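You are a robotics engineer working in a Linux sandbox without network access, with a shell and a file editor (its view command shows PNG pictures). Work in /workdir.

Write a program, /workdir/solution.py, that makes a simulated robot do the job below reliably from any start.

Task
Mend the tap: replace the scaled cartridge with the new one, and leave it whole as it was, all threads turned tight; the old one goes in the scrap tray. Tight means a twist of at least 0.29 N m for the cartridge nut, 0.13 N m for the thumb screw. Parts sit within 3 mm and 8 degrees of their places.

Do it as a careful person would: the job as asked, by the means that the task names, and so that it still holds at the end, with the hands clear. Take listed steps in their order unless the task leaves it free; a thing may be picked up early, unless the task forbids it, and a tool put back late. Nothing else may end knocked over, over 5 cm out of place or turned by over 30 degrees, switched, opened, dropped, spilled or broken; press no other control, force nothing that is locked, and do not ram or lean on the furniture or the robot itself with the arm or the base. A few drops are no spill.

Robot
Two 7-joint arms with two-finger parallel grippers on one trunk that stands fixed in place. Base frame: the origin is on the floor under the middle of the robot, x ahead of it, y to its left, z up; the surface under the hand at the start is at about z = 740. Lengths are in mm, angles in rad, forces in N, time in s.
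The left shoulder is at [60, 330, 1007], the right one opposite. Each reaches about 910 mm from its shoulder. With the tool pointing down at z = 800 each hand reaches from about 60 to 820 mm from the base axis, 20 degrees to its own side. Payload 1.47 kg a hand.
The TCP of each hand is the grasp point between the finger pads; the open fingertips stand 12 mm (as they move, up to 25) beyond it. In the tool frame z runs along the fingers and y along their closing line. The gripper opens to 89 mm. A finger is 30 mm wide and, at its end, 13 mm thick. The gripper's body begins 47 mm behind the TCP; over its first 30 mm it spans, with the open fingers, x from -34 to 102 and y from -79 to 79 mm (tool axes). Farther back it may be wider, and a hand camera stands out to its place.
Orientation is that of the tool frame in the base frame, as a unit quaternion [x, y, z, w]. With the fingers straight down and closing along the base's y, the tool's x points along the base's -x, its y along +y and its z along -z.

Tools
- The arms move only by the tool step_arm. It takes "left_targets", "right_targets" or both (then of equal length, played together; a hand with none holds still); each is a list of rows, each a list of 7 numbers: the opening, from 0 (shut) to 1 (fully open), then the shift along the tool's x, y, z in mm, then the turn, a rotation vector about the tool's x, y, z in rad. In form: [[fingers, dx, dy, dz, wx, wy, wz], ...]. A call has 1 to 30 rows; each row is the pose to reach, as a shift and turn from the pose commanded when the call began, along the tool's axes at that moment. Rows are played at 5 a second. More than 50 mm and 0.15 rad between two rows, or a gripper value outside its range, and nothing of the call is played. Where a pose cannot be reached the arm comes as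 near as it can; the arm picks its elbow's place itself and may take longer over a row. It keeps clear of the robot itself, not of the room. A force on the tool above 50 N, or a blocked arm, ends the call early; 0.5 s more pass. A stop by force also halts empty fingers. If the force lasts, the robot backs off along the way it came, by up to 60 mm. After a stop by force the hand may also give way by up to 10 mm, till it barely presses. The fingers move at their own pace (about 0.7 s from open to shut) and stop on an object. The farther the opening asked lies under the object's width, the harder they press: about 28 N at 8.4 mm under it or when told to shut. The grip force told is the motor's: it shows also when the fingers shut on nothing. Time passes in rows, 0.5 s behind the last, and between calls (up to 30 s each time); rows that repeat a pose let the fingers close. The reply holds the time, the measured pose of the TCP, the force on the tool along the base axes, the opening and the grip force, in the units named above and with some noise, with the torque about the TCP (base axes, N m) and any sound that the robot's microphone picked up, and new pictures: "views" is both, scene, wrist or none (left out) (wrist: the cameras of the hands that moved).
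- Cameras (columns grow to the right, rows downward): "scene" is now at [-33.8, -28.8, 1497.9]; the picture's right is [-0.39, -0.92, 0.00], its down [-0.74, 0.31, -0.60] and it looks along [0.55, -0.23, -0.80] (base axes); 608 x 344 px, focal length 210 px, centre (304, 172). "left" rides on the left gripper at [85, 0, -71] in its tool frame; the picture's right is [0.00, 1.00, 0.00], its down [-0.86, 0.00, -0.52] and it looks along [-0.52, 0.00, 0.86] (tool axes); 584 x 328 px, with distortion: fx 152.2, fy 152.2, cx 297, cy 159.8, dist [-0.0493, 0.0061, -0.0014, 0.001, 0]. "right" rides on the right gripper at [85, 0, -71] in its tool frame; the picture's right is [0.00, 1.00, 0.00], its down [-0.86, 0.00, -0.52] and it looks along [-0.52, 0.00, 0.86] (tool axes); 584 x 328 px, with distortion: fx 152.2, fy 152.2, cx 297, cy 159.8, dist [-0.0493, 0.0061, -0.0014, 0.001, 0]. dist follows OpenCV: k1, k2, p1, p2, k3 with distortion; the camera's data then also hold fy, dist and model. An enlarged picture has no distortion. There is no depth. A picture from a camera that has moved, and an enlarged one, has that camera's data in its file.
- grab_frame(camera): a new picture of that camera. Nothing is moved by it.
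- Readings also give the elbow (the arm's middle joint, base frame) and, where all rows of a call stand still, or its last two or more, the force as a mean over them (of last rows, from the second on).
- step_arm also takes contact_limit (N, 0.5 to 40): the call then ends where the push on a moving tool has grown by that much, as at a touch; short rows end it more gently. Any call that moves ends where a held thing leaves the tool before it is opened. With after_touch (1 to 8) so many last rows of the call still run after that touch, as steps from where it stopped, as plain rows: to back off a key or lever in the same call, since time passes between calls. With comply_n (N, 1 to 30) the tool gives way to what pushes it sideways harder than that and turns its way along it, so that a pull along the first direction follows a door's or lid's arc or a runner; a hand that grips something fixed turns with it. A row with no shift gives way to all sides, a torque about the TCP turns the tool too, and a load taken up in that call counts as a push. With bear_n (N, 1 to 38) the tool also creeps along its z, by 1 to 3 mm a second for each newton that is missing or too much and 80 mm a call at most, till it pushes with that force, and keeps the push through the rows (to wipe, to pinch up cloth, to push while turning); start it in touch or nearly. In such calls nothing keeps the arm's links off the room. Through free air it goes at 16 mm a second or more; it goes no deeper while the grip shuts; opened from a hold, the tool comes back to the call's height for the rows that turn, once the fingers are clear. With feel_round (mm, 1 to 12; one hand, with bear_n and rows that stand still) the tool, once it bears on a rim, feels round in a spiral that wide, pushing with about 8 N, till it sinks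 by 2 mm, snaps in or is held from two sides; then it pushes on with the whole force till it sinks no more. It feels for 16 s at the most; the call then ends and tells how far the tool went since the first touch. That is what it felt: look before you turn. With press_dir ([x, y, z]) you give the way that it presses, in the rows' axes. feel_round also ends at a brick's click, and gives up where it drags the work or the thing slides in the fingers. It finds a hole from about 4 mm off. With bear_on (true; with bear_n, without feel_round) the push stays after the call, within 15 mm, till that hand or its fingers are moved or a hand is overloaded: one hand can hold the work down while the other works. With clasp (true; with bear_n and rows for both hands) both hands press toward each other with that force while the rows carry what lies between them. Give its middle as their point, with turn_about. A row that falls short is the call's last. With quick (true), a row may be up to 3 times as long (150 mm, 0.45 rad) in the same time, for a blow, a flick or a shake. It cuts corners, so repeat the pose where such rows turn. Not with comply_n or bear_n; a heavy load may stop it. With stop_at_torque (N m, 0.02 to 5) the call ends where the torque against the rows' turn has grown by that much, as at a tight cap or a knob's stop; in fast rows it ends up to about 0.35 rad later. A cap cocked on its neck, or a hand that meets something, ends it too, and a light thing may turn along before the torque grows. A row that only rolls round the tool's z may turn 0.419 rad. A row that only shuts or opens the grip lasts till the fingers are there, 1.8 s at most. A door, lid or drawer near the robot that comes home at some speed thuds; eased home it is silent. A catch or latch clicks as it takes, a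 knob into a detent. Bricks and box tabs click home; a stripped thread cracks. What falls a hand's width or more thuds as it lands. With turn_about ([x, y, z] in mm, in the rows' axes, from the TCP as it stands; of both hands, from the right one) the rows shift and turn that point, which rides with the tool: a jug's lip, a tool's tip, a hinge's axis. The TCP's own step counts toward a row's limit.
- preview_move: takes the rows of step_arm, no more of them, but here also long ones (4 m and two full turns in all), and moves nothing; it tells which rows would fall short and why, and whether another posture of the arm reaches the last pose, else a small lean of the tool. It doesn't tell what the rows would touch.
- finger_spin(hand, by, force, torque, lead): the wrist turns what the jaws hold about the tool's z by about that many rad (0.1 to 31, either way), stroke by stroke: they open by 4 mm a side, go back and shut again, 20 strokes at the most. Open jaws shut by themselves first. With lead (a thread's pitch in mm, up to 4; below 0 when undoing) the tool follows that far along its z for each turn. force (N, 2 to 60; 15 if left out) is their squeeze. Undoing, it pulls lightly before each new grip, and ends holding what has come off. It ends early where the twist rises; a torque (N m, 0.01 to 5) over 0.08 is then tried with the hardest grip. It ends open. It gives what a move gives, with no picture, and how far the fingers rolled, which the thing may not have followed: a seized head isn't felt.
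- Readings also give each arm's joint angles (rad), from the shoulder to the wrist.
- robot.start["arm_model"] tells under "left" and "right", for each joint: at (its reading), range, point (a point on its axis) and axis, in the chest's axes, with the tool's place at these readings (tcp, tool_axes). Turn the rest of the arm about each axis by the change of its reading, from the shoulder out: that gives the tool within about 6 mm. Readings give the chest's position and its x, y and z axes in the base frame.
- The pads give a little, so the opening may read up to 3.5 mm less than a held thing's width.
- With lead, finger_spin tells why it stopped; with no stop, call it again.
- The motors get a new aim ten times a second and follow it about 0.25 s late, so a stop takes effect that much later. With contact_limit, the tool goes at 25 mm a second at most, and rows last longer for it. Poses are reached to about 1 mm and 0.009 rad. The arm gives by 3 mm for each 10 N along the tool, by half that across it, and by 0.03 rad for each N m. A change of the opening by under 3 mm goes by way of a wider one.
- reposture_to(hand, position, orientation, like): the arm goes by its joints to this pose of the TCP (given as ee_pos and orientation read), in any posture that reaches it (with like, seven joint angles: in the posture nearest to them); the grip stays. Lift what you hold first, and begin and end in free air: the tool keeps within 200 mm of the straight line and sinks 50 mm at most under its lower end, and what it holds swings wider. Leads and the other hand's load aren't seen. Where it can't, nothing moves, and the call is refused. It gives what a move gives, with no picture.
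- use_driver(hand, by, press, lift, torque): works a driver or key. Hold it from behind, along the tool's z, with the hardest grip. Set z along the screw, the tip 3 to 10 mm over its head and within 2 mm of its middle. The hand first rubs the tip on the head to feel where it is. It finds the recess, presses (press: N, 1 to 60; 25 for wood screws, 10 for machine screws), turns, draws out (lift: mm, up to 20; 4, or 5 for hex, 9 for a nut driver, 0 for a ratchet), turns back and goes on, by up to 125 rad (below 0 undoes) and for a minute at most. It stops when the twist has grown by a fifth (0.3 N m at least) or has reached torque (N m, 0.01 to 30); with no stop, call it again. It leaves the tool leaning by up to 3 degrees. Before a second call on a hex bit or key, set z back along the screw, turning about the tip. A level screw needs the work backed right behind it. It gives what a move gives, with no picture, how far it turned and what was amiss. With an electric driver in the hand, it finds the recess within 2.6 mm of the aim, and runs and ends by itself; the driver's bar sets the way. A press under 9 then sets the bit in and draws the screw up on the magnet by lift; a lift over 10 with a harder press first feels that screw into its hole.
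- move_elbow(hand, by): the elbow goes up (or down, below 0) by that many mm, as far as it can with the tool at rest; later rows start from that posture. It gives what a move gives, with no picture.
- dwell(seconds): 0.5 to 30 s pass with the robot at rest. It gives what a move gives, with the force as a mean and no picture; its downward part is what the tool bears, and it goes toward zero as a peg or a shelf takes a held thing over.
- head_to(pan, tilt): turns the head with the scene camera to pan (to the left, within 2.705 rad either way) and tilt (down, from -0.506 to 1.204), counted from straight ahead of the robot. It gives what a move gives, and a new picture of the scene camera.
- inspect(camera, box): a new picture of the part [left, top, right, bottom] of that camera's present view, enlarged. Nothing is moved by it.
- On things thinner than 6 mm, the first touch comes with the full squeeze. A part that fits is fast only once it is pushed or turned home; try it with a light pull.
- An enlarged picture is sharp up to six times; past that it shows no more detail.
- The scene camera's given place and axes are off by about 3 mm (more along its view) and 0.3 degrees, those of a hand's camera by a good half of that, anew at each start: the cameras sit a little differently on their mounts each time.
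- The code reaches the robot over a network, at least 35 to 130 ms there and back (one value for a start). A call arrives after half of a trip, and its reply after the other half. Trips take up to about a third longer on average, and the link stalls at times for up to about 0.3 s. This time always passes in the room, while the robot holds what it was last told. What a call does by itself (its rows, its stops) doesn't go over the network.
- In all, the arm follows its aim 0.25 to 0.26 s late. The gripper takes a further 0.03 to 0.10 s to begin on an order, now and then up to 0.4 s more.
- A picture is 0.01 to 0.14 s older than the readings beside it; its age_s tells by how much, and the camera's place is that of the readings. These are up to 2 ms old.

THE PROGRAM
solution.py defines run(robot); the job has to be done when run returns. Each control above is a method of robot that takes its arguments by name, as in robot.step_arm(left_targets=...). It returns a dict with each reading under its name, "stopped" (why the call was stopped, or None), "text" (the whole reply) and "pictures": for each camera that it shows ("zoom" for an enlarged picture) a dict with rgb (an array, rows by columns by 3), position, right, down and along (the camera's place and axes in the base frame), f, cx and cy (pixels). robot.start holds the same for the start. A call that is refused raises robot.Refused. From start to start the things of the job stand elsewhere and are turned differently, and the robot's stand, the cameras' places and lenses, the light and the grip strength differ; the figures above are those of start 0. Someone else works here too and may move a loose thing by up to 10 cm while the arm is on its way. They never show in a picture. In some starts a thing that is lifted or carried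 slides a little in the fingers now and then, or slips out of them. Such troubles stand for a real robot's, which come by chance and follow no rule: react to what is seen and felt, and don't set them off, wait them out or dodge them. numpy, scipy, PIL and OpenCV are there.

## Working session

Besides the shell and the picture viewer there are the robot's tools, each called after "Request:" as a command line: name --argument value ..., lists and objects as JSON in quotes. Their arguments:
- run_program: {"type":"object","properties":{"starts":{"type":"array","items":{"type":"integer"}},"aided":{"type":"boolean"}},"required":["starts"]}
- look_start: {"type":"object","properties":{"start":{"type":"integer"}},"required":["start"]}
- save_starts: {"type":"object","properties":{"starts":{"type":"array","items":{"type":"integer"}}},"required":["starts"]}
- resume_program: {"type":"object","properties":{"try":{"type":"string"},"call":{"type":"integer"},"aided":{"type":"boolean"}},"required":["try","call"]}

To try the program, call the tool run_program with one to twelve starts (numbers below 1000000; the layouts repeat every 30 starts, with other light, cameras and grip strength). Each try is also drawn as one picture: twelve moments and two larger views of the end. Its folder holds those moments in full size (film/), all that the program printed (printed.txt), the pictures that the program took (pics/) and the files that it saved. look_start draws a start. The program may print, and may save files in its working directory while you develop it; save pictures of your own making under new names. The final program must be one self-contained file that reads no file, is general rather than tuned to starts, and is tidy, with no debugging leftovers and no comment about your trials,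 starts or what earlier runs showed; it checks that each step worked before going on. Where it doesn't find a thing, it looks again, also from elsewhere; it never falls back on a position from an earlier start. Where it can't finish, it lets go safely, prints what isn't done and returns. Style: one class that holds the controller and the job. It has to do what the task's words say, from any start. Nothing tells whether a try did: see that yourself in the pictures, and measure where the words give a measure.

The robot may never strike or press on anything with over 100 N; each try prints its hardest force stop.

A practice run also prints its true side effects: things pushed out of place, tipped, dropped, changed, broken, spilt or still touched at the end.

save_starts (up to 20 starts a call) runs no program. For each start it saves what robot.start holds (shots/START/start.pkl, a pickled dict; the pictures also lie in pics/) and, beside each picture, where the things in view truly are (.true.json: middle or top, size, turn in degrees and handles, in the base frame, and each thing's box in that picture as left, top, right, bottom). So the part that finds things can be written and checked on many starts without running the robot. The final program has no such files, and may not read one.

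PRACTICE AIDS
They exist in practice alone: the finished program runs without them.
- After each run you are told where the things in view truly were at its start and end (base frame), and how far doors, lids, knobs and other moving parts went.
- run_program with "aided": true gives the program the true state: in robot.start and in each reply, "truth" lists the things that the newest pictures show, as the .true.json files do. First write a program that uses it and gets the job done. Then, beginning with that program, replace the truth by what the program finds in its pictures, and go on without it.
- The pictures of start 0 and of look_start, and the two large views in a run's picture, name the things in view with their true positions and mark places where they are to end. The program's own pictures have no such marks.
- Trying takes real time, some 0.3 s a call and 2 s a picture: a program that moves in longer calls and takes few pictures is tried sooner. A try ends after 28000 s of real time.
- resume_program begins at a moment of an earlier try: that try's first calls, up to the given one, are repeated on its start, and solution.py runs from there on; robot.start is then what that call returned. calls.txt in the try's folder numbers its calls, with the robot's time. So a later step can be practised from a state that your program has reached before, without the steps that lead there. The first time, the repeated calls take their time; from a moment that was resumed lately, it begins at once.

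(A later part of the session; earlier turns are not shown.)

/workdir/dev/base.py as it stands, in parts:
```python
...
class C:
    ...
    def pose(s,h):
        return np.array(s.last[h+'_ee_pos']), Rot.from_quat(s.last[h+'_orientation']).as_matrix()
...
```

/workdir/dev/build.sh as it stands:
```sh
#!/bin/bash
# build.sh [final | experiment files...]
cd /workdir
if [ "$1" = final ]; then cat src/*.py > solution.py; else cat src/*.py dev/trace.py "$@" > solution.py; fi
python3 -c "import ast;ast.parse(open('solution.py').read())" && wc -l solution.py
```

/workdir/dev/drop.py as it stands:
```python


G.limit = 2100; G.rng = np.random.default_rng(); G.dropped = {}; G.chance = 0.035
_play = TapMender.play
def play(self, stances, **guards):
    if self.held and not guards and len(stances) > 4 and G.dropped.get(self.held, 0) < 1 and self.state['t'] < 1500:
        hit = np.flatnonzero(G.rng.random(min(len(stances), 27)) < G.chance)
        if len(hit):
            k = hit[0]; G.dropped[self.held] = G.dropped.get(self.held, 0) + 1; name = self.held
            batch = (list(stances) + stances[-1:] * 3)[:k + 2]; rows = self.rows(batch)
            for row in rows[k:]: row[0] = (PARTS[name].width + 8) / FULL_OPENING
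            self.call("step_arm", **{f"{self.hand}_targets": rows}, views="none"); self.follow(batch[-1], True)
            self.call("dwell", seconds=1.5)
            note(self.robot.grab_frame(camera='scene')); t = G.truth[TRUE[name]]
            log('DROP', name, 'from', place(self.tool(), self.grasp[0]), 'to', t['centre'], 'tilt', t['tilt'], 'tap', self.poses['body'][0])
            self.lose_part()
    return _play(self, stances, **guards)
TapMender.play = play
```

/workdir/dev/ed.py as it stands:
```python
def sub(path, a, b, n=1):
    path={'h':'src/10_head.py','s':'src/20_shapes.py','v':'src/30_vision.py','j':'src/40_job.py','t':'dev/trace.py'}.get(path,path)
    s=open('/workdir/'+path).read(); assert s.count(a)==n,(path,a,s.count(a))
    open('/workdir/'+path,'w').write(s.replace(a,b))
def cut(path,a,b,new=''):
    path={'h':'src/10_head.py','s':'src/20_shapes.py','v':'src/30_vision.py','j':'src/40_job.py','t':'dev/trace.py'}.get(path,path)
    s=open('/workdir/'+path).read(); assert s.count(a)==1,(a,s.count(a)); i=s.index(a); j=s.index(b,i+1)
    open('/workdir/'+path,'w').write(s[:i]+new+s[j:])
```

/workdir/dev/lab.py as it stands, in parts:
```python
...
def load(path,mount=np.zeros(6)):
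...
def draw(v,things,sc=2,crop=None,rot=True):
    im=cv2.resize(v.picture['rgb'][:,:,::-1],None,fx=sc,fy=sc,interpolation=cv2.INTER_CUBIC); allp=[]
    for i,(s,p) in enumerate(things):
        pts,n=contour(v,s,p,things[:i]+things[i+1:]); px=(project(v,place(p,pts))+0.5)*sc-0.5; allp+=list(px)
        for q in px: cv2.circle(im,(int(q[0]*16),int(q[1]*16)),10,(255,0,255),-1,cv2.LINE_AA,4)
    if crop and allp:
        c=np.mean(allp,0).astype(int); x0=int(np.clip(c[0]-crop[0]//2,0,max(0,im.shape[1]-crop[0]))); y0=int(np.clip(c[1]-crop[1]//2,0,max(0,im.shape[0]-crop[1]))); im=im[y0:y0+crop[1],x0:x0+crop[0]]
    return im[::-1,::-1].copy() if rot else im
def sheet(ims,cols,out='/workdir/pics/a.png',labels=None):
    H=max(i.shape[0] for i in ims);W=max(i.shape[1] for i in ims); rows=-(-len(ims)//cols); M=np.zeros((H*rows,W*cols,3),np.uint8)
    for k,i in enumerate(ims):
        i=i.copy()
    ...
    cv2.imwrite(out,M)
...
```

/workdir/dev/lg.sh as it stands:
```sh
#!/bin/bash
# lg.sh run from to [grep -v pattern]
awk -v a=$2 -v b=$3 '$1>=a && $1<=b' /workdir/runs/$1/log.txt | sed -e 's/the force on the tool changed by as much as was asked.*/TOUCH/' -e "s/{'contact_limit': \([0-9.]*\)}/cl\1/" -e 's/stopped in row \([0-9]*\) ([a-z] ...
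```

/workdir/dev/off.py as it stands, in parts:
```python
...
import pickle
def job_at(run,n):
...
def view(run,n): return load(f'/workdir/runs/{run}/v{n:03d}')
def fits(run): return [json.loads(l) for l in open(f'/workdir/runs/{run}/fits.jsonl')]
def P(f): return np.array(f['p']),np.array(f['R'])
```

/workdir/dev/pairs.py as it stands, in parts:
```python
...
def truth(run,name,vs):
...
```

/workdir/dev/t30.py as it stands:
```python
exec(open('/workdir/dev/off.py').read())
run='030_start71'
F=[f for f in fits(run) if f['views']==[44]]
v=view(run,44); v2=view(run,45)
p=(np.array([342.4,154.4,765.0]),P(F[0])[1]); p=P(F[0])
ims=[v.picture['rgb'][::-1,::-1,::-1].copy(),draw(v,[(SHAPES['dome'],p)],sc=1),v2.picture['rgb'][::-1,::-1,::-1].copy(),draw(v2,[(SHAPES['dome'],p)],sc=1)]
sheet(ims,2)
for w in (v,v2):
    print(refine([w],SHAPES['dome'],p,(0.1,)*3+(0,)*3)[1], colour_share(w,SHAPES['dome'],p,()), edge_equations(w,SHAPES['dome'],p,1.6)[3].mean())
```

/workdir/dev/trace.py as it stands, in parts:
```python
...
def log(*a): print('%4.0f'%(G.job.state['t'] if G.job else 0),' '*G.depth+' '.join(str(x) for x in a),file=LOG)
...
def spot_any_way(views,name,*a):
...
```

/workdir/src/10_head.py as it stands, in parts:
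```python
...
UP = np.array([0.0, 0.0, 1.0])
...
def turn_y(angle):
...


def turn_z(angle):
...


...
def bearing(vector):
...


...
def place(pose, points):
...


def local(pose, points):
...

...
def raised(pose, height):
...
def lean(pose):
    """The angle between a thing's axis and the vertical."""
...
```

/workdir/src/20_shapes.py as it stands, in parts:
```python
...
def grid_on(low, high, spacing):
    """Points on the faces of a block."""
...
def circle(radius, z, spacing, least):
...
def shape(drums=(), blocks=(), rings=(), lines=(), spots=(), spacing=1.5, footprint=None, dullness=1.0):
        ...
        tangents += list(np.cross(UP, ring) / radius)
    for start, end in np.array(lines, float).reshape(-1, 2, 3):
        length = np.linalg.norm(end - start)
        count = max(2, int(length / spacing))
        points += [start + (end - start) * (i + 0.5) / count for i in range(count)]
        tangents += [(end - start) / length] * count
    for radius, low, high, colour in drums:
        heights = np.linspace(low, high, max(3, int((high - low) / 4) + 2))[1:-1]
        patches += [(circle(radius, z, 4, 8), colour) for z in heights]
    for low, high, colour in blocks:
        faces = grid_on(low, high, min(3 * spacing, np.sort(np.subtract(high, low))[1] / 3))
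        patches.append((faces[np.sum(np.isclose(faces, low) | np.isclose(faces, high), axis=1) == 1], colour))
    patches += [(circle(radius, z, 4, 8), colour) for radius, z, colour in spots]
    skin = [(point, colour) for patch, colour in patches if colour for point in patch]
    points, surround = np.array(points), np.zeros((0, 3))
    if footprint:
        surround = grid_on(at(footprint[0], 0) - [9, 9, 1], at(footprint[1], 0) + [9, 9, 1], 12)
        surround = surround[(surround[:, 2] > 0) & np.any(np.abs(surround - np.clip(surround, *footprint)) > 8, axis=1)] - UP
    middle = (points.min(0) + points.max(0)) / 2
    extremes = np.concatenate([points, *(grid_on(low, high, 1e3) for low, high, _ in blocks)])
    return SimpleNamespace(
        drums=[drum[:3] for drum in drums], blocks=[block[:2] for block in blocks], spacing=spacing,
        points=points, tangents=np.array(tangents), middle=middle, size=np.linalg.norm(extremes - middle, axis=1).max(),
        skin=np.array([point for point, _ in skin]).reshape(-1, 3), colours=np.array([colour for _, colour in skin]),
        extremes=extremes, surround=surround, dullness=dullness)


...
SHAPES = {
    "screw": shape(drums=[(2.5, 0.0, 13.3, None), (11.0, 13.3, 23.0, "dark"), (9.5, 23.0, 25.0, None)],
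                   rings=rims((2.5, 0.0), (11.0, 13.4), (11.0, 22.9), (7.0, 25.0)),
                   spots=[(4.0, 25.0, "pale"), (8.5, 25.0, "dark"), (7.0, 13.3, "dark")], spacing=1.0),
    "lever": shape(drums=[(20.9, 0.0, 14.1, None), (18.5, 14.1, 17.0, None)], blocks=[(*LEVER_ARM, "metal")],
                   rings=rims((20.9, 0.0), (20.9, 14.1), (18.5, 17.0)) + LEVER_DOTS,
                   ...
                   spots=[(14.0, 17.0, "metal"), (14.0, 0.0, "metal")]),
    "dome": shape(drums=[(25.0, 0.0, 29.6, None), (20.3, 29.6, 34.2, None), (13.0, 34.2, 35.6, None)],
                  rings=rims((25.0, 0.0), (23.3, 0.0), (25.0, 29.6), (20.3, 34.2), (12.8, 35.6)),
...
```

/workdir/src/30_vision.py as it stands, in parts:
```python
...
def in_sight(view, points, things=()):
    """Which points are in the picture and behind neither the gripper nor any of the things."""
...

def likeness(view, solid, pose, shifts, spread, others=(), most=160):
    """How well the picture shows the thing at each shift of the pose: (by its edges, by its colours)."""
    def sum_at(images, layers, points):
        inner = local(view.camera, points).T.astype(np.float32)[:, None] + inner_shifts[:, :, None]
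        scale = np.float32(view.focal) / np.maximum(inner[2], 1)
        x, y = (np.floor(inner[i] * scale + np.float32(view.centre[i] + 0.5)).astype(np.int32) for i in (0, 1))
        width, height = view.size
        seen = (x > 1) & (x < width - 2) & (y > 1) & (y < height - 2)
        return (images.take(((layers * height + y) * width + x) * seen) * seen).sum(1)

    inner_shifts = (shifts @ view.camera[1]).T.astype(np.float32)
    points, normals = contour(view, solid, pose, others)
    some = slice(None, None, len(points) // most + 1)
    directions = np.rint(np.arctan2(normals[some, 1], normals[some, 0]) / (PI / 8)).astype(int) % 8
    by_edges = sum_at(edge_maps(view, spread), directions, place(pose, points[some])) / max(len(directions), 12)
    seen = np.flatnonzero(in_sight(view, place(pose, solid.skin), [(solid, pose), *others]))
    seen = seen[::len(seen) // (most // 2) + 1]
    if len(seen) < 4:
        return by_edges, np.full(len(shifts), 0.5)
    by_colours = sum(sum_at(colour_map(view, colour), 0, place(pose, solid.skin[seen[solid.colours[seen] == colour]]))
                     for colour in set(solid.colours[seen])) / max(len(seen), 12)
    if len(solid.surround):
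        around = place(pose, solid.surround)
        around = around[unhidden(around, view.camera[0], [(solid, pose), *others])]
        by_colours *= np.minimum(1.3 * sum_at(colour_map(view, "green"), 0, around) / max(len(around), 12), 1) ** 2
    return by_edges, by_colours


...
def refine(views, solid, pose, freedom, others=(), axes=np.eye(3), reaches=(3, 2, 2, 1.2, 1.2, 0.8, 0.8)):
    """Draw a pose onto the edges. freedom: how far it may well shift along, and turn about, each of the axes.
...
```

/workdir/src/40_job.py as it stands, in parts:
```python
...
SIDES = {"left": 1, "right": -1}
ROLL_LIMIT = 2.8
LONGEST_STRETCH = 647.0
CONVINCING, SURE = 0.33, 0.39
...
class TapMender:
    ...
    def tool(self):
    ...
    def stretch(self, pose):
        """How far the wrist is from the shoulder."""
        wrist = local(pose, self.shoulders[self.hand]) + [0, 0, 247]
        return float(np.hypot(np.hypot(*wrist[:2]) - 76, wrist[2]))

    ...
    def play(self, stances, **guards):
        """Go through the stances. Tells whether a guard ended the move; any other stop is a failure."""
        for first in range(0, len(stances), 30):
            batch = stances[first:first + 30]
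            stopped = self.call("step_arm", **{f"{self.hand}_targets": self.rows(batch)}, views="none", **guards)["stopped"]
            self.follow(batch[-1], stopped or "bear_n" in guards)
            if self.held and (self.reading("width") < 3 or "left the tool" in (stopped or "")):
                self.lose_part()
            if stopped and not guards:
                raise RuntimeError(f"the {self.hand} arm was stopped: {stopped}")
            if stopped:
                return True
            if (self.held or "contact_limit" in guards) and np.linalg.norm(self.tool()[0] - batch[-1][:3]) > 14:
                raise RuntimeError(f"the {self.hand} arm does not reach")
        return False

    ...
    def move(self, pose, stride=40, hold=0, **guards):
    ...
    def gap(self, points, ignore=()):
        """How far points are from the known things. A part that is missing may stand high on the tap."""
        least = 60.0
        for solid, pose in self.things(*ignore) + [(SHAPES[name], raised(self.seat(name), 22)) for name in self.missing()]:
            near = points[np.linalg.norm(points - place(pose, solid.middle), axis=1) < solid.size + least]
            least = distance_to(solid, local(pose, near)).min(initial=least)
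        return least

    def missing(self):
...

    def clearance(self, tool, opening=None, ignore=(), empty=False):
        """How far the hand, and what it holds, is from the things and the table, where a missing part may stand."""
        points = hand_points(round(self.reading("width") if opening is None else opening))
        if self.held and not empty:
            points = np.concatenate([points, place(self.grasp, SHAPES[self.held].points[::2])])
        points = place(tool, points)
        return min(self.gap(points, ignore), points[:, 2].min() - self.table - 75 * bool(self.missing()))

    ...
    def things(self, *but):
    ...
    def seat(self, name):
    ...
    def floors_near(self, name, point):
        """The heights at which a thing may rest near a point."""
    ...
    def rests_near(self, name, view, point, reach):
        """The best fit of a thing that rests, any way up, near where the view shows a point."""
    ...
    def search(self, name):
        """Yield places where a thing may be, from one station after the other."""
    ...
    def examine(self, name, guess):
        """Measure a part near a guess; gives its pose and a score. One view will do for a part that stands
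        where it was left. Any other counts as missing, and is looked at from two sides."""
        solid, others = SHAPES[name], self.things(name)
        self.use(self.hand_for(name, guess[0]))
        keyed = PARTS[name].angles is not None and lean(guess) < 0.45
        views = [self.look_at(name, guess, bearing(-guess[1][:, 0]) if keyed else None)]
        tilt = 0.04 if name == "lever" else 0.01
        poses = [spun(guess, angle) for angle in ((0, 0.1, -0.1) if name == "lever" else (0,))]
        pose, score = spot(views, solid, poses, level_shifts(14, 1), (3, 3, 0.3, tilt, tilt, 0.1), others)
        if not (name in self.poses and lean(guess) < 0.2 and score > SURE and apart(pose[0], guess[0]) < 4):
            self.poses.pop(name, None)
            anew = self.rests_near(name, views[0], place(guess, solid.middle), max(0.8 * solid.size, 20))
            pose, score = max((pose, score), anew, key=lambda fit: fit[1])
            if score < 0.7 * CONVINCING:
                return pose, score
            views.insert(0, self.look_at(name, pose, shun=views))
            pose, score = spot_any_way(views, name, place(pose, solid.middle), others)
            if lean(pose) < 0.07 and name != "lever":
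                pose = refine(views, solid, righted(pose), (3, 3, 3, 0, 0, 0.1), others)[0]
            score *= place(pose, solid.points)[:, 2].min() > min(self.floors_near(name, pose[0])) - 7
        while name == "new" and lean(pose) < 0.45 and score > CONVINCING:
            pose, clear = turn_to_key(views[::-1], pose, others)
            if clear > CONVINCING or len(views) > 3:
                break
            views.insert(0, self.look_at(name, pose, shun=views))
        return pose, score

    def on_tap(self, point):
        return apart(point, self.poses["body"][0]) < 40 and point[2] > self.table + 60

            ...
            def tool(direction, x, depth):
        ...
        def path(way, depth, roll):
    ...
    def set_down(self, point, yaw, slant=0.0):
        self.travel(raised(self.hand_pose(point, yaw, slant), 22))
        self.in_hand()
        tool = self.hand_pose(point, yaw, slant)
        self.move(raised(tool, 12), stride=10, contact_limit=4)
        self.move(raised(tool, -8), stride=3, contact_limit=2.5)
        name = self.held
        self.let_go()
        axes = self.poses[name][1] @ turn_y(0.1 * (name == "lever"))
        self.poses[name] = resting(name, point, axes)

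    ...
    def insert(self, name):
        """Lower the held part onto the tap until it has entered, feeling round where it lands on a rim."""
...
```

```bash
cd /workdir; W=150 dev/lg.sh 030_start61 180 860 ' \. \|spot \|examine\|calib\|make_safe\|set_aside\|watch_tap\|> locate' | head -70
```

```text
 180 DROP lever from [586.7 -14.7 904.7] to [575.0, 35.0, 756.0] t90 tap [646.9 -50. 739.8]
 180 ! park RuntimeError('the lever slipped out of the fingers')
 202 any lever [v29 v28] [([646.7 -50.8 864.1] ln3.05 x-3.05 z-2.70) 0.22] ERR[37.3 -89.3 102.7] t174/90 dyaw -94 8.8s
 248 any lever [v37 v36] [([604.1 2.1 764.6] ln2.41 x-0.00 z1.57) 0.26] ERR[63.1 -27.3 2.1] t138/90 dyaw 79 7.9s
 273 any lever [v39 v38] [([607.2 21.9 761.1] ln2.25 x-2.98 z1.62) 0.31] ERR[-1.3 -12.1 -4.9] t128/90 dyaw -90 8.6s
 324 any lever [v46 v45] [([592.9 3.5 764.2] ln2.46 x-0.00 z1.61) 0.26] ERR[51.7 -26.2 0.6] t140/90 dyaw 79 8.3s
 350 any lever [v48 v47] [([660.7 31. 777.7] ln1.84 x-3.14 z-1.55) 0.27] ERR[51.9 -12.4 17.6] t105/90 dyaw -99 8.5s
 403 any lever [v55 v54] [([608. 53.4 753.3] ln1.71 x-2.99 z-1.40) 0.32] ERR[1.1 5.1 -8.4] t98/90 dyaw -91 8.0s
 444 any lever [v60 v59] [([605.9 47.6 764.6] ln2.31 x-2.98 z-1.28) 0.33] ERR[-0.5 1.2 -2. ] t132/90 dyaw -90 7.4s
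 466 any lever [v62 v61] [([607. 45.4 763.3] ln2.31 x-2.97 z-1.29) 0.29] ERR[0.4 -1.3 -2.6] t132/90 dyaw -90 7.9s
 466 ! locate RuntimeError('the lever was not found')
 493 any lever [v65 v64] [([646.8 -50.8 864.8] ln3.05 x-3.04 z2.71) 0.22] ERR[37.4 -88.9 102.8] t175/90 dyaw -94 8.4s
 541 any lever [v73 v72] [([604. 3.3 761.1] ln2.44 x-0.00 z1.56) 0.31] ERR[63.1 -26.4 -1.3] t140/90 dyaw 79 8.3s
 566 any lever [v75 v74] [([606.2 47.8 766.2] ln2.23 x-2.97 z-1.31) 0.30] ERR[-0.3 0.6 0.9] t127/90 dyaw -90 7.7s
 614 any lever [v82 v81] [([610.6 29.5 754.9] ln1.03 x-2.98 z1.82) 0.35] ERR[0.6 -3.7 -1.9] t59/90 dyaw -90 7.9s
 633 any lever [v84 v83] [([605.5 47.9 765.6] ln2.27 x-2.98 z-1.29) 0.30] ERR[-1. 1.4 -0.8] t130/90 dyaw -90 8.1s
 689 any lever [v91 v90] [([606.7 48.1 764.8] ln2.30 x-2.98 z-1.29) 0.27] ERR[0.2 1.6 -1.5] t132/90 dyaw -90 8.1s
 732 any lever [v96 v95] [([606.4 47.3 764.8] ln2.31 x-2.98 z-1.28) 0.33] ERR[-0. 0.9 -1.8] t132/90 dyaw -90 7.9s
 732 > unwind l
 767 any lever [v98 v97] [([606.6 45.9 761.4] ln2.30 x-2.98 z-1.28) 0.27] ERR[0.3 -0.6 -5.2] t131/90 dyaw -90 7.9s
 767 < locate ([610.6 29.5 754.9] ln1.03 x-2.98 z1.82) ERR[0.6 -3.7 -1.9] t59/90 dyaw -90
 767 > pick_up l lever ([610.6 29.5 754.9] ln1.03 x-2.98 z1.82)
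 767 > make_room l lever ([610.6 29.5 754.9] ln1.03 x-2.98 z1.82)
 767 > nudge l lever ([610.6 29.5 754.9] ln1.03 x-2.98 z1.82)
 787 ! pick_up RuntimeError('the fingers had no room at the lever')
 802 any lever [v100 v99] [([614.4 36.4 764.9] ln2.54 x-2.88 z1.64) 0.40] ERR[0.5 -1.4 -0.5] t145/35 dyaw -2 8.3s
 802 < locate ([614.4 36.4 764.9] ln2.54 x-2.88 z1.64) ERR[0.5 -1.4 -0.5] t145/35 dyaw -2
 802 > pick_up l lever ([614.4 36.4 764.9] ln2.54 x-2.88 z1.64)
 802 > make_room l lever ([614.4 36.4 764.9] ln2.54 x-2.88 z1.64)
 802 > nudge l lever ([614.4 36.4 764.9] ln2.54 x-2.88 z1.64)
 823 ! pick_up RuntimeError('the fingers had no room at the lever')
 836 any lever [v102 v101] [([579.1 45.7 755.2] ln0.73 x-2.80 z-1.43) 0.50] ERR[0.4 0.8 -0.7] t41/40 dyaw -8 8.6s
 836 < locate ([579.1 45.7 755.2] ln0.73 x-2.80 z-1.43) ERR[0.4 0.8 -0.7] t41/40 dyaw -8
 836 > pick_up l lever ([579.1 45.7 755.2] ln0.73 x-2.80 z-1.43)
 836 > make_room l lever ([579.1 45.7 755.2] ln0.73 x-2.80 z-1.43)
 836 > nudge l lever ([579.1 45.7 755.2] ln0.73 x-2.80 z-1.43)
 859 ! pick_up RuntimeError('the fingers had no room at the lever')
```

```bash
cd /workdir; cat > /tmp/e1.py <<'E'
import sys; sys.path.insert(0,'dev')
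from ed import *
sub('s','''        patches += [(circle(radius, z, 4, 8), colour) for z in heights]
''','''        wall = circle(radius, 0, 4, 8)
        patches += [(wall + UP * z, wall / radius, colour) for z in heights]
''')
sub('s','''        patches.append((faces[np.sum(np.isclose(faces, low) | np.isclose(faces, high), axis=1) == 1], colour))
    patches += [(circle(radius, z, 4, 8), colour) for radius, z, colour in spots]
    skin = [(point, colour) for patch, colour in patches if colour for point in patch]
''','''        normals = np.isclose(faces, high) * 1.0 - np.isclose(faces, low)
        flat = np.abs(normals).sum(1) == 1
        patches.append((faces[flat], normals[flat], colour))
    patches += [(circle(radius, z, 4, 8), UP, colour) for radius, z, colour in spots]
    skin = [(point, normal, colour) for patch, normals, colour in patches if colour
            for point, normal in zip(*np.broadcast_arrays(patch, normals))]
''')
sub('s','''        skin=np.array([point for point, _ in skin]).reshape(-1, 3), colours=np.array([colour for _, colour in skin]),
        extremes=extremes, surround=surround, dullness=dullness)''','''        skin=np.reshape([entry[0] for entry in skin], (-1, 3)), colours=np.array([entry[2] for entry in skin], str),
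        normals=np.reshape([entry[1] for entry in skin], (-1, 3)), extremes=extremes, surround=surround,
        dullness=dullness)''')
sub('s','''drums=[(20.9, 0.0, 14.1, None), (18.5''','''drums=[(20.9, 0.0, 14.1, "metal"), (18.5''')
sub('s','''drums=[(25.0, 0.0, 29.6, None), (20.3''','''drums=[(25.0, 0.0, 29.6, "metal"), (20.3''')
sub('v','''def likeness(view''','''def telling_skin(view, solid, pose, others):
    """Which points of a thing's surface show their own colour; bright metal may mirror the mat instead."""
    points, normals = place(pose, solid.skin), solid.normals @ pose[1].T
    rays = points - view.camera[0]
    mirrored = rays - 2 * normals * np.sum(rays * normals, axis=1, keepdims=True)
    telling = (solid.colours != "metal") | (mirrored[:, 2] > 0.1 * np.linalg.norm(rays, axis=1))
    return np.flatnonzero(telling & in_sight(view, points, [(solid, pose), *others]))


def likeness(view''')
sub('v','''    seen = np.flatnonzero(in_sight(view, place(pose, solid.skin), [(solid, pose), *others]))
''','''    seen = telling_skin(view, solid, pose, others)
''')
sub('j','''            if (self.held or "contact_limit" in guards) and np.linalg.norm(self.tool()[0] - batch[-1][:3]) > 14:
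''','''            exact = (self.held or "contact_limit" in guards) and "bear_n" not in guards
            if exact and np.linalg.norm(self.tool()[0] - batch[-1][:3]) > 14:
''')
sub('j','''        points = place(tool, points)
        return min(self.gap''','''        points = np.concatenate([place(tool, points), self.forearm(tool)])
        return min(self.gap''')
sub('j','''    def clearance(self, tool''','''    def forearm(self, tool):
        """Points on the forearm's underside, at the lowest that it may lie; none while the wrist is high."""
        wrist = place(tool, WRIST)
        toward = self.shoulders[self.hand] - wrist
        axes = turn_z(bearing(toward)) @ turn_y(-np.arcsin(toward[2] / np.linalg.norm(toward)))
        return place((wrist, axes), FOREARM if wrist[2] < self.table + 235 else FOREARM[:0])

    def clearance(self, tool''')
sub('j','''        wrist = local(pose, self.shoulders[self.hand]) + [0, 0, 247]
''','''        wrist = local(pose, self.shoulders[self.hand]) - WRIST
''')
sub('j','''ROLL_LIMIT = 2.8
''','''WRIST = np.array([0.0, 0.0, -247.0])
FOREARM = grid_on((-40, -55, -65), (300, 55, -20), 22)
ROLL_LIMIT = 2.8
''')
sub('j','''        self.move(raised(tool, -8), stride=3, contact_limit=2.5)
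''','''        self.move(raised(tool, -30), stride=3, contact_limit=2.5)
''')
E
python3 /tmp/e1.py; python3 dev/t30.py; cat > dev/t31.py <<'E'
exec(open('/workdir/dev/off.py').read())
for run,tcp in (('030_start62',[314.6,-80.6,788.4]),('030_start63',[433.4,-159.1,789.6])):
    for f in sorted(glob.glob(f'/workdir/runs/{run}/v[0-9]*.json')):
        d=json.load(open(f))
        if np.linalg.norm(np.subtract(d['tcp'],tcp))<1:
            job=job_at(run,int(f[-8:-5])); t=job.tool()
            print(run,f[-8:],place(t,WRIST),[round(job.gap(job.forearm(raised(t,h))),1) for h in (40,20,0,-10,-20)],[round(job.clearance(raised(t,h)),1) for h in (40,20,0,-10,-20)])
E
python3 dev/t31.py; ls dev
```

```text
0.5976248254061245 1.0 0.5971336423854048
0.5413048894848628 1.0 0.5245304403596026
030_start62 035.json [526.06 -30.36 905.74] [np.float64(8.0), np.float64(-4.1), np.float64(-4.3), np.float64(-9.7), np.float64(-13.8)] [np.float64(8.0), np.float64(-4.1), np.float64(-4.3), np.float64(-9.7), np.float64(-13.8)]
030_start63 035.json [625.55 -90.82 928.97] [np.float64(24.8), np.float64(6.8), np.float64(-5.8), np.float64(-4.1), np.float64(-5.0)] [np.float64(24.8), np.float64(6.8), np.float64(-5.8), np.float64(-4.1), np.float64(-5.0)]
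a1.py
base.py
build.sh
cal0.py
cal1.py
drop.py
e1.py
e10.py
e2.py
e3.py
e4.py
e5.py
e6.py
e7.py
e8.py
e9.py
ed.py
fit.py
geo.py
hough.py
lab.py
lg.sh
mont.py
mounts.pkl
off.py
p1.py
pairs.py
sum.py
t1.py
t10.py
t11.py
t12.py
t13.py
t14.py
t15.py
t16.py
t17.py
t18.py
t19.py
t2.py
t20.py
t21.py
t3.py
t30.py
t31.py
t4.py
t5.py
t6.py
t7.py
t8.py
t9.py
tapmove.py
trace.py
tw.py
```

```bash
cd /workdir; cat > dev/t32.py <<'E'
exec(open('/workdir/dev/off.py').read())
import collections
TRUE={'lever':'tap lever','dome':'cover dome','body':'mixer tap'}
C={'lever':[34,0,8.5],'dome':[0,0,18],'body':[35,0,50]}
res=collections.defaultdict(list)
for run in ['029_start1001','029_start1007','029_start1038','029_start1044','030_start61','030_start71','030_start62','030_start66']:
    for f in fits(run):
        if f['name'] in TRUE and len(f['views'])==1 and f['views'][0]>0:
            v=view(run,f['views'][0]); t=v.truth.get(TRUE[f['name']])
            d=json.load(open(v.path+'.json')); others=[(SHAPES[k],(np.array(p),np.array(r))) for k,(p,r) in d['poses'].items() if k!=f['name']]
            good=t is not None and np.linalg.norm(place(P(f),C[f['name']])-t['centre'])<3
            s=refine([v],SHAPES[f['name']],P(f),(0.1,)*3+(0,)*3,others,reaches=())[1]
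            res[f['name'],good].append((f['score'],s,run,f['views'][0]))
for k,l in sorted(res.items()):
    a=np.array([x[:2] for x in l]); print(k,len(l),'old',np.percentile(a[:,0],[0,10,50,90,100]),'new',np.percentile(a[:,1],[0,10,50,90,100]))
    l.sort(key=lambda x:x[1]-x[0]); print('   ',[(round(x[0],2),round(x[1],2),x[2][-4:],x[3]) for x in (l[:5] if k[1] else l[-5:])])
E
timeout 550 python3 dev/t32.py
```

```text
('body', np.False_) 96 old [0.16 0.2  0.32 0.48 0.68] new [0.17 0.2  0.32 0.48 0.68]
    [(0.31, 0.32, 'rt62', 135), (0.19, 0.2, 'rt62', 22), (0.2, 0.21, 'rt66', 32), (0.31, 0.32, '1007', 1), (0.33, 0.34, 'rt62', 22)]
('body', np.True_) 308 old [0.26 0.35 0.64 0.76 0.84] new [0.09 0.23 0.49 0.69 0.82]
    [(0.79, 0.13, 'rt61', 5), (0.76, 0.11, 'rt61', 5), (0.82, 0.18, 'rt61', 9), (0.82, 0.19, 'rt61', 9), (0.78, 0.15, 'rt61', 10)]
('dome', np.False_) 219 old [0.   0.04 0.14 0.3  0.59] new [0.   0.02 0.11 0.22 0.59]
    [(0.21, 0.21, 'rt66', 159), (0.15, 0.15, 'rt66', 160), (0.28, 0.28, 'rt66', 163), (0.05, 0.07, 'rt66', 154), (0.16, 0.18, 'rt71', 115)]
('dome', np.True_) 68 old [0.24 0.46 0.55 0.71 0.76] new [0.28 0.46 0.57 0.71 0.76]
    [(0.47, 0.47, '1001', 30), (0.66, 0.66, '1001', 32), (0.52, 0.52, '1001', 33), (0.51, 0.51, '1001', 62), (0.7, 0.7, '1001', 63)]
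('lever', np.False_) 121 old [0.   0.13 0.28 0.39 0.74] new [0.   0.08 0.25 0.39 0.74]
    [(0.04, 0.07, 'rt61', 103), (0.04, 0.08, 'rt61', 99), (0.3, 0.35, 'rt61', 47), (0.21, 0.28, 'rt62', 189), (0.33, 0.41, 'rt62', 214)]
('lever', np.True_) 84 old [0.22 0.29 0.55 0.69 0.72] new [0.15 0.21 0.55 0.69 0.72]
    [(0.3, 0.15, 'rt61', 90), (0.33, 0.2, 'rt61', 54), (0.32, 0.19, 'rt61', 38), (0.32, 0.21, 'rt61', 74), (0.34, 0.22, 'rt61', 81)]
```

```bash
cd /workdir; cat > dev/t33.py <<'E'
exec(open('/workdir/dev/off.py').read())
run='030_start61'; ims=[]
for a,b in ((39,38),(55,54),(75,74),(82,81)):
    vs=[view(run,a),view(run,b)]; job=job_at(run,a)
    g=job.rests_near('lever',vs[1],np.array([575,35,756.]),35)
    p,s=spot_any_way(vs,'lever',place(g[0],SHAPES['lever'].middle),job.things('lever'))
    print(a,b,'rest',round(g[1],2),g[0][0],round(lean(g[0]),2),'any',p[0],round(lean(p),2),round(bearing(p[1][:,0]),2),round(s,2),vs[0].truth['tap lever'])
    if a in (39,82): ims+=[draw(v,[(SHAPES['lever'],p)],sc=1) for v in vs]
sheet(ims,2)
E
timeout 550 python3 dev/t33.py
```

```text
39 38 rest 0.49 [606.91  48.2  761.51] 1.6 any [606.74  48.61 759.3 ] 1.57 -2.98 0.45 {'name': 'tap lever', 'centre': [575.0, 35.0, 756.0], 'size': [39.0, 107.0, 17.0], 'yaw': 10.0, 'tilt': 90, 'foot_top_z': [730.0, 782.0]}
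55 54 rest 0.42 [606.43  48.53 759.69] 1.58 any [606.51  48.72 759.54] 1.59 -2.98 0.45 {'name': 'tap lever', 'centre': [575.0, 35.0, 756.0], 'size': [39.0, 107.0, 17.0], 'yaw': 10.0, 'tilt': 90, 'foot_top_z': [730.0, 782.0]}
75 74 rest 0.48 [606.98  48.35 761.42] 1.59 any [606.8   48.7  759.34] 1.56 -2.98 0.47 {'name': 'tap lever', 'centre': [575.0, 35.0, 756.0], 'size': [39.0, 107.0, 17.0], 'yaw': 10.0, 'tilt': 90, 'foot_top_z': [730.0, 782.0]}
82 81 rest 0.48 [606.72  48.32 760.18] 1.58 any [606.86  48.47 759.33] 1.55 -2.98 0.46 {'name': 'tap lever', 'centre': [575.0, 35.0, 756.0], 'size': [39.0, 107.0, 17.0], 'yaw': 10.0, 'tilt': 90, 'foot_top_z': [730.0, 782.0]}
```

View /workdir/pics/a.png

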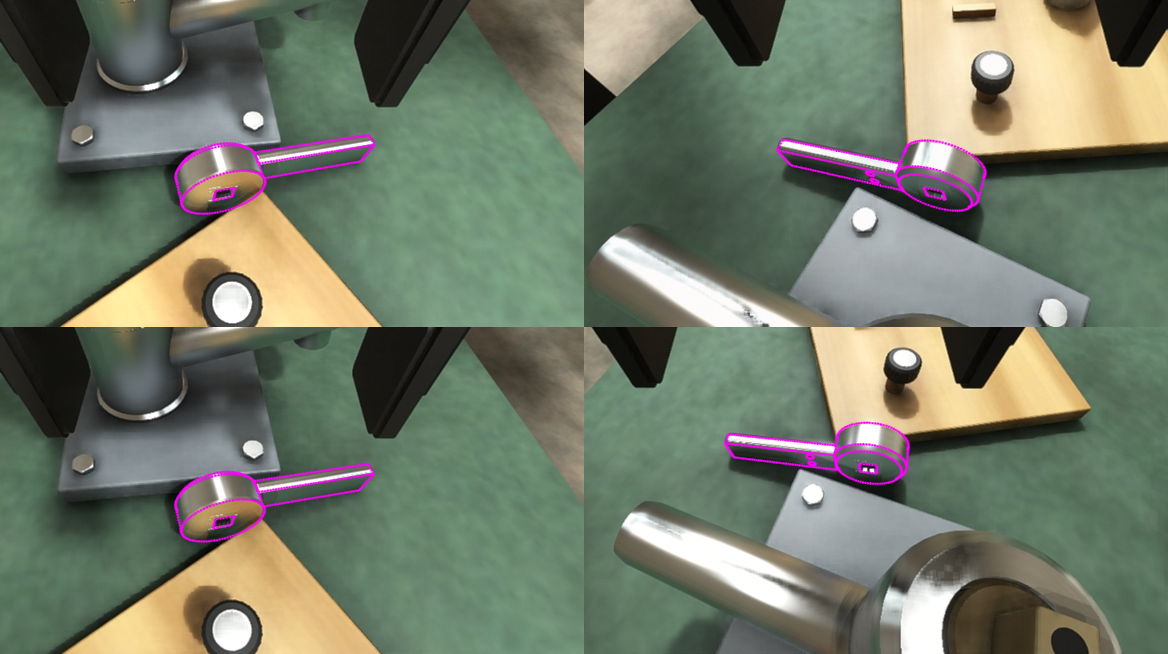

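```bash
cd /workdir; W=190 dev/lg.sh 030_start62 612 690 'spot \|examine\|calib' | head -80; grep -c thud runs/030_start*/log.txt; grep -n "thud" runs/030_start6[2689]/log.txt | cut -c1-60,200-330
```

```text
 612 . 10 r [447. 50.8 868.3] t0.00 y-0.60 [0.8 0.3 -0. 1.9 0. 0.9 -1.8] F [0.2, -0.2, -0.4] Mz -0.02 w 49.6 0.1 cl5 {'hardest press of base, trunk or arm so far': '57 N', 'stops so far': 1}
 613 . 1 r [446.8 50.8 868.6] t0.00 y-0.60 [0.8 0.3 -0. 1.9 0. 0.9 -1.8] F [0.7, 0.0, -0.8] Mz -0.02 w 34.7 27.5 {'hardest press of base, trunk or arm so far': '57 N', 'stops so far': 1}
 613 > lift r
 615 . 6 r [446.1 50.1 903.5] t0.00 y-0.60 [0.8 0.3 -0. 1.9 0. 1. -1.8] F [-0.3, -0.4, -0.9] Mz -0.02 w 34.7 28.1 cl35 {'hardest press of base, trunk or arm so far': '57 N', 'stops so far': 
 615 > park r
 615 > put_in_tray r 0.00
 619 . 13 r [466.9 -150.1 866.5] t0.00 y-0.49 [0.5 0.1 -0.1 2.3 0. 0.8 -2.2] F [0.0, 0.7, 0.3] Mz 0.01 w 41.4 0.0 {'heard': 'thud', 'hardest press of base, trunk or arm so far': '57 N', 'sto
 621 DROP old from [466.3 -149.6 813.7] to [464.0, -152.0, 777.0] t0 tap [447. 50.2 740.2]
 621 ! put_in_tray RuntimeError('the old cartridge slipped out of the fingers')
 621 ! park RuntimeError('the old cartridge slipped out of the fingers')
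 621 ! set_aside RuntimeError('the old cartridge slipped out of the fingers')
 621 ! scrap_old RuntimeError('the old cartridge slipped out of the fingers')
 621 > make_safe r
 622 . 1 r [466.9 -150.1 866.8] t0.00 y-0.49 [0.5 0.1 -0.1 2.3 0. 0.8 -2.2] F [-0.7, -0.3, 0.5] Mz 0.01 w 55.8 0.1 {'hardest press of base, trunk or arm so far': '57 N', 'stops so far': 1}
 623 . 4 r [466.8 -148.8 907.7] t0.00 y-0.49 [0.5 -0. -0.1 2.2 0. 0.9 -2.2] F [-0.1, 0.1, 0.0] Mz -0.01 w 55.8 0.1 {'hardest press of base, trunk or arm so far': '57 N', 'stops so far': 1}
 623 > scrap_old r
 623 > find_tray r
 627 . 14 r [317.3 -177.7 1119.8] t0.00 y-0.60 [0.6 -0.6 -0.1 2.1 -0. 1.6 -2. ] F [-0.1, 0.3, 0.8] Mz -0.01 w 88.6 0.1 {'hardest press of base, trunk or arm so far': '57 N', 'stops so far': 
 627 > set_aside r old
 627 > locate r old
 627 > watch_tap r
 632 . 19 r [445.7 50. 1008.7] t0.00 y-2.36 [0.6 0.2 0.2 1.6 -0. 1.3 0. ] F [-0.7, 0.4, -0.2] Mz -0.02 w 88.6 0.1 {'hardest press of base, trunk or arm so far': '57 N', 'stops so far': 1}
 635 . 6 r [447.5 50.2 922.3] t0.00 y-2.36 [0.6 0.3 0.2 1.8 -0.1 1.1 0. ] F [-0.7, 0.2, -0.5] Mz -0.06 w 88.6 0.0 {'hardest press of base, trunk or arm so far': '57 N', 'stops so far': 1}
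 639 . 10 r [448. 49.9 917.4] t0.00 y-4.31 [0.8 0.3 -0. 1.8 0. 1. 1.9] F [0.8, -0.4, -0.4] Mz 0.0 w 88.6 0.0 {'hardest press of base, trunk or arm so far': '57 N', 'stops so far': 1}
 639 any old [v89 v88] [([459.4 65.7 853.8] ln2.36 x1.12 z-2.08) 0.38] ERR[-15.5 198.5 52.2] t135/0 dyaw -123 3.5s
 648 . 26 r [315.5 -178.8 1121.4] t0.00 y-0.60 [0.6 -0.6 -0.1 2.1 -0. 1.6 -2. ] F [0.4, -0.2, 0.4] Mz 0.02 w 88.6 0.1 {'hardest press of base, trunk or arm so far': '57 N', 'stops so far': 1
 657 . 15 r [464.8 -151.6 852.1] t0.00 y-0.60 [0.6 0.1 -0.2 2.3 0. 0.8 -2.1] F [-0.5, 0.3, -0.5] Mz 0.03 w 88.6 0.0 {'hardest press of base, trunk or arm so far': '57 N', 'stops so far': 1}
 661 . 8 r [465.5 -151.1 853.3] t0.01 y-2.08 [0.6 0.1 -0.2 2.3 0. 0.8 -0.7] F [-0.4, -0.2, 0.4] Mz 0.02 w 88.6 0.0 {'hardest press of base, trunk or arm so far': '57 N', 'stops so far': 1}
 661 any old [v97 v96] [([465.1 -151. 744.2] ln0.01 x0.09 z-0.25) 0.53] ERR[2.9 1. 0.2] t0/0 dyaw 176 3.5s
 661 < locate ([465.5 -151.1 744.2] ln0.00 x0.09 z-0.33) ERR[3. 1. 0.2] t0/0 dyaw 177
 661 > pick_up r old ([465.5 -151.1 744.2] ln0.00 x0.09 z-0.33)
 666 . 3 r [464.8 -153.2 844.6] t0.01 y-2.08 [0.6 0.1 -0.2 2.3 0. 0.7 -0.7] F [-0.9, -0.1, 0.0] Mz 0.02 w 50.9 0.0 {'hardest press of base, trunk or arm so far': '57 N', 'stops so far': 1}
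 669 . 10 r [464.9 -150.9 797.4] t0.01 y-2.08 [0.6 0.2 -0.2 2.3 0.1 0.6 -0.7] F [0.2, -0.2, 0.1] Mz 0.02 w 50.9 0.0 cl5 {'hardest press of base, trunk or arm so far': '57 N', 'stops so far':
 670 . 1 r [465. -150.9 797.5] t0.01 y-2.08 [0.6 0.2 -0.2 2.3 0.1 0.6 -0.7] F [0.6, 0.0, 0.1] Mz -0.04 w 34.7 27.8 {'hardest press of base, trunk or arm so far': '57 N', 'stops so far': 1}
 670 > lift r
 671 . 3 r [465.5 -152.2 811.3] t0.01 y-2.08 [0.6 0.2 -0.2 2.3 0. 0.6 -0.7] F [-0.2, 1.2, -1.0] Mz -0.04 w 34.7 27.9 cl35 {'hardest press of base, trunk or arm so far': '57 N', 'stops so far
 671 > park r
 671 > put_in_tray r 0.00
 673 . 6 r [464.7 -148.6 852. ] t0.00 y-1.98 [0.6 0.1 -0.2 2.3 0. 0.8 -0.8] F [-1.2, 0.1, -0.2] Mz 0.0 w 34.7 27.8 {'hardest press of base, trunk or arm so far': '57 N', 'stops so far': 1}
 673 > set_down r [455.5 -142.1 744.2] -1.98 0.00
 675 . 6 r [454.5 -143.2 818.5] t0.00 y-1.97 [0.6 0.1 -0.1 2.4 0. 0.7 -0.7] F [0.1, 0.5, 0.0] Mz 0.0 w 34.7 27.7 {'hardest press of base, trunk or arm so far': '57 N', 'stops so far': 1}
 675 > in_hand r
 675 < in_hand 0.54 ([-0.2 0.3 53.2] ln3.13 x0.97 z2.84)ERR[3.1 0.5 0.3] t0/0 dyaw 176
 677 . 1 r [455.3 -142.1 809.3] t0.00 y-1.97 [0.6 0.2 -0.1 2.4 0. 0.6 -0.8] F [0.2, -0.1, 0.0] Mz -0.01 w 34.7 27.7 cl4 {'hardest press of base, trunk or arm so far': '57 N', 'stops so far':
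 678 . 7 r [455.4 -141.1 797.4] t0.01 y-1.97 [0.7 0.2 -0.2 2.4 0.1 0.6 -0.8] F [-0.6, -0.1, -0.2] Mz 0.0 w 34.7 28.0 cl2.5 r6 TOUCH
 678 > let_go r
 679 . 1 r [455.5 -141. 798.2] t0.01 y-1.97 [0.7 0.2 -0.2 2.4 0.1 0.6 -0.8] F [0.1, -0.4, -0.5] Mz 0.03 w 34.7 27.7 {'hardest press of base, trunk or arm so far': '57 N', 'stops so far': 1}
 680 . 1 r [455.6 -141. 798.3] t0.01 y-1.97 [0.7 0.2 -0.2 2.4 0.1 0.6 -0.8] F [0.2, -0.4, 0.4] Mz 0.01 w 48.4 0.1 {'hardest press of base, trunk or arm so far': '57 N', 'stops so far': 1}
 682 . 5 r [454.6 -139.8 844.5] t0.01 y-1.97 [0.7 0.1 -0.2 2.3 0. 0.7 -0.7] F [-0.6, 0.3, 0.5] Mz 0.01 w 48.4 0.1 {'hardest press of base, trunk or arm so far': '57 N', 'stops so far': 1}
 682 > locate r old
 683 . 3 r [455.1 -142.1 853. ] t0.00 y-1.97 [0.7 0.1 -0.2 2.3 0. 0.8 -0.7] F [-0.1, 0.3, 1.0] Mz -0.01 w 88.2 0.0 {'hardest press of base, trunk or arm so far': '57 N', 'stops so far': 1}
 683 < locate ([455.6 -141.4 743.8] ln0.00 x0.18 z-0.68) ERR[3.2 0.8 -0.3] t0/0 dyaw 175
 683 > put_on r new
 683 > locate r new
 688 . 19 r [329.8 -440.6 1101.9] t0.00 y-0.96 [0.6 -0.9 -0.6 2.2 -0.4 1.7 -2. ] F [-0.6, 0.0, 0.2] Mz 0.0 w 88.2 0.1 {'hardest press of base, trunk or arm so far': '57 N', 'stops so far': 1
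runs/030_start61/log.txt:0
runs/030_start62/log.txt:2
runs/030_start63/log.txt:0
runs/030_start64/log.txt:2
runs/030_start65/log.txt:1
runs/030_start66/log.txt:3
runs/030_start67/log.txt:1
runs/030_start68/log.txt:2
runs/030_start69/log.txt:3
runs/030_start70/log.txt:3
runs/030_start71/log.txt:1
runs/030_start72/log.txt:0
runs/030_start62/log.txt:559: 619     . 13 r [ 466.9 -150.1 trunk or arm so far': '57 N', 'stops so far': 1}
runs/030_start62/log.txt:925: 997   . 11 l [402.4 -11.1 930.nk or arm so far': '57 N', 'stops so far': 1}
runs/030_start66/log.txt:202: 211   . 16 l [ 536.8 -149.3  8
runs/030_start66/log.txt:664: 767   . 14 l [393.6  21.8 931.
runs/030_start66/log.txt:906:1051   . 29 l [567.   31.9 945.eft the tool; the commanded pose is now the measured  {'heard': 'thud', 'stopped in row 26 (left hand)': 'the held thing left the t
runs/030_start68/log.txt:289: 362   . 13 l [265.4 -29.3 933.
runs/030_start68/log.txt:435: 519   . 23 l [451.9  19.4 913.
runs/030_start69/log.txt:167: 181   . 6 l [ 461.9 -107.6  92
runs/030_start69/log.txt:221: 270   . 13 l [345.4 -89.3 922.
runs/030_start69/log.txt:458: 521   . 10 l [422.9 206.9 910.
```

```bash
cd /workdir; cat > /tmp/e2.py <<'E'
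import sys; sys.path.insert(0,'dev')
from ed import *
sub('j','''            score *= place(pose, solid.points)[:, 2].min() > min(self.floors_near(name, pose[0])) - 7
''','''            score *= self.could_rest(name, pose)
''')
sub('j','''    def on_tap(self, point):''','''    def could_rest(self, name, pose):
        """Whether a part may have this pose: neither under its floor nor, unless upright, deep in another thing."""
        points = place(pose, SHAPES[name].points)
        return (points[:, 2].min() > min(self.floors_near(name, pose[0])) - 7
                and (lean(pose) < 0.6 or self.gap(points, (name,)) > -12))

    def on_tap(self, point):''')
sub('j','''        least = 60.0
        for solid, pose in self.things(*ignore) + [(SHAPES[name], raised(self.seat(name), 22)) for name in self.missing()]:
''','''        least = 60.0
        perched = [(SHAPES[name], raised(self.seat(name), 22)) for name in self.missing() if name not in ignore]
        for solid, pose in self.things(*ignore) + perched:
''')
E
python3 /tmp/e2.py; grep -h "any .* t[ilt ]*[0-9]*/[0-9]* " runs/030_start*/log.txt | wc -l; cat > dev/t34.py <<'E'
exec(open('/workdir/dev/off.py').read())
import re
TRUE={'screw':'thumb screw','lever':'tap lever','dome':'cover dome','nut':'cartridge nut','new':'new cartridge','old':'scaled cartridge'}
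for d in sorted(glob.glob('/workdir/runs/030_start*')):
    run=d.split('/')[-1]; F=fits(run)
    for l in open(d+'/log.txt'):
        m=re.search(r'any (\w+) \[v(\d+) v(\d+)\] \[\(\[(.*?)\] ln(\S+) x(\S+) z(\S+)\) (\S+)\] ERR\[(.*?)\]',l)
        if not m: continue
        name=m[1]; o=np.array(m[4].split(),float); err=np.linalg.norm(np.array(m[9].split(),float))
        C=[f for f in F if f['views']==[int(m[2]),int(m[3])] and f['name']==name]
        f=min(C,key=lambda f:np.linalg.norm(f['p']-o)); job=job_at(run,int(m[2])); job.last_seen[name]=o
        ok=job.could_rest(name,P(f))
        if (err<5 and not ok) or (err>=5 and float(m[8])>0.3): print(run[-2:],name,m[2],o,m[5],m[8],'err %.0f'%err,'ok' if ok else 'REJECT','%.0f'%job.gap(place(P(f),SHAPES[name].points),(name,)))
E
python3 dev/t34.py; dev/build.sh dev/drop.py
```

```text
236
61 lever 39 [607.2  21.9 761.1] 2.25 0.31 err 13 ok -7
61 lever 55 [608.   53.4 753.3] 1.71 0.32 err 10 REJECT -5
61 lever 73 [604.    3.3 761.1] 2.44 0.31 err 68 ok -7
61 old 127 [659.5 -43.6 858.5] 2.51 0.51 err 137 REJECT -17
61 old 139 [ 676.6 -244.7  762.2] 1.60 0.44 err 28 ok -1
62 old 89 [459.4  65.7 853.8] 2.36 0.38 err 206 REJECT -16
62 lever 149 [ 404.4 -122.1  746.1] 1.60 0.31 err 31 REJECT -2
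66 lever 34 [597.8   0.5 863. ] 3.09 0.31 err 199 REJECT -12
66 new 60 [598.1  -6.9 876.3] 2.98 0.34 err 24 REJECT -17
68 dome 40 [448.2   2.3 828.4] 0.11 0.33 err 1 REJECT -6
68 old 60 [460.8  13.8 855.3] 2.41 0.36 err 169 REJECT -18
69 dome 43 [485.6  -6.6 899. ] 2.30 0.31 err 202 ok 0
70 lever 54 [547.    0.3 863.3] 3.11 0.32 err 867 REJECT -12
70 lever 68 [ 732.2 -240.   764. ] 2.99 0.33 err 919 ok -1
70 lever 70 [745.5 -77.7 753.9] 2.31 0.32 err 901 REJECT -1
70 lever 78 [741.9 126.3 757.9] 1.44 0.33 err 896 ok -1
70 lever 88 [733.3 101.4 768.9] 2.20 0.38 err 896 ok -1
70 lever 90 [741.1  66.1 767.7] 1.61 0.32 err 902 ok -1
70 lever 105 [741.  107.2 753.9] 1.55 0.35 err 893 REJECT -1
70 lever 119 [724.1  -2.4 767.7] 1.42 0.37 err 897 ok -1
70 lever 130 [742.7  64.8 755.8] 1.58 0.34 err 892 ok -1
70 lever 143 [741.3  68.5 763.1] 1.60 0.37 err 896 ok -1
70 lever 160 [741.9 108.1 756.4] 1.42 0.36 err 894 ok -1
70 lever 168 [739.8  96.  757.1] 2.30 0.39 err 892 REJECT -1
70 lever 170 [741.8 138.2 760.6] 1.40 0.34 err 900 ok -1
70 lever 201 [737.9  60.8 776.5] 2.26 0.35 err 905 ok -1
70 lever 242 [741.2  58.9 772.6] 2.29 0.36 err 905 ok -1
70 lever 252 [730.3  -0.6 774.6] 1.39 0.33 err 910 ok -1
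70 lever 254 [737.2 115.4 778.1] 2.28 0.38 err 906 ok -1
70 lever 256 [739.2 111.6 780.2] 2.31 0.33 err 908 ok -1
70 lever 269 [749.5   3.4 772.8] 1.69 0.35 err 903 ok -1
70 lever 306 [749.5   2.8 772.5] 1.69 0.37 err 903 ok -1
70 lever 323 [708.4  14.  768.7] 0.99 0.43 err 896 ok -1
70 lever 325 [718.6  -0.3 786.2] 1.49 0.34 err 911 ok 2
72 dome 41 [569.8 -48.6 903.5] 2.21 0.35 err 199 ok 5
1848 solution.py
```

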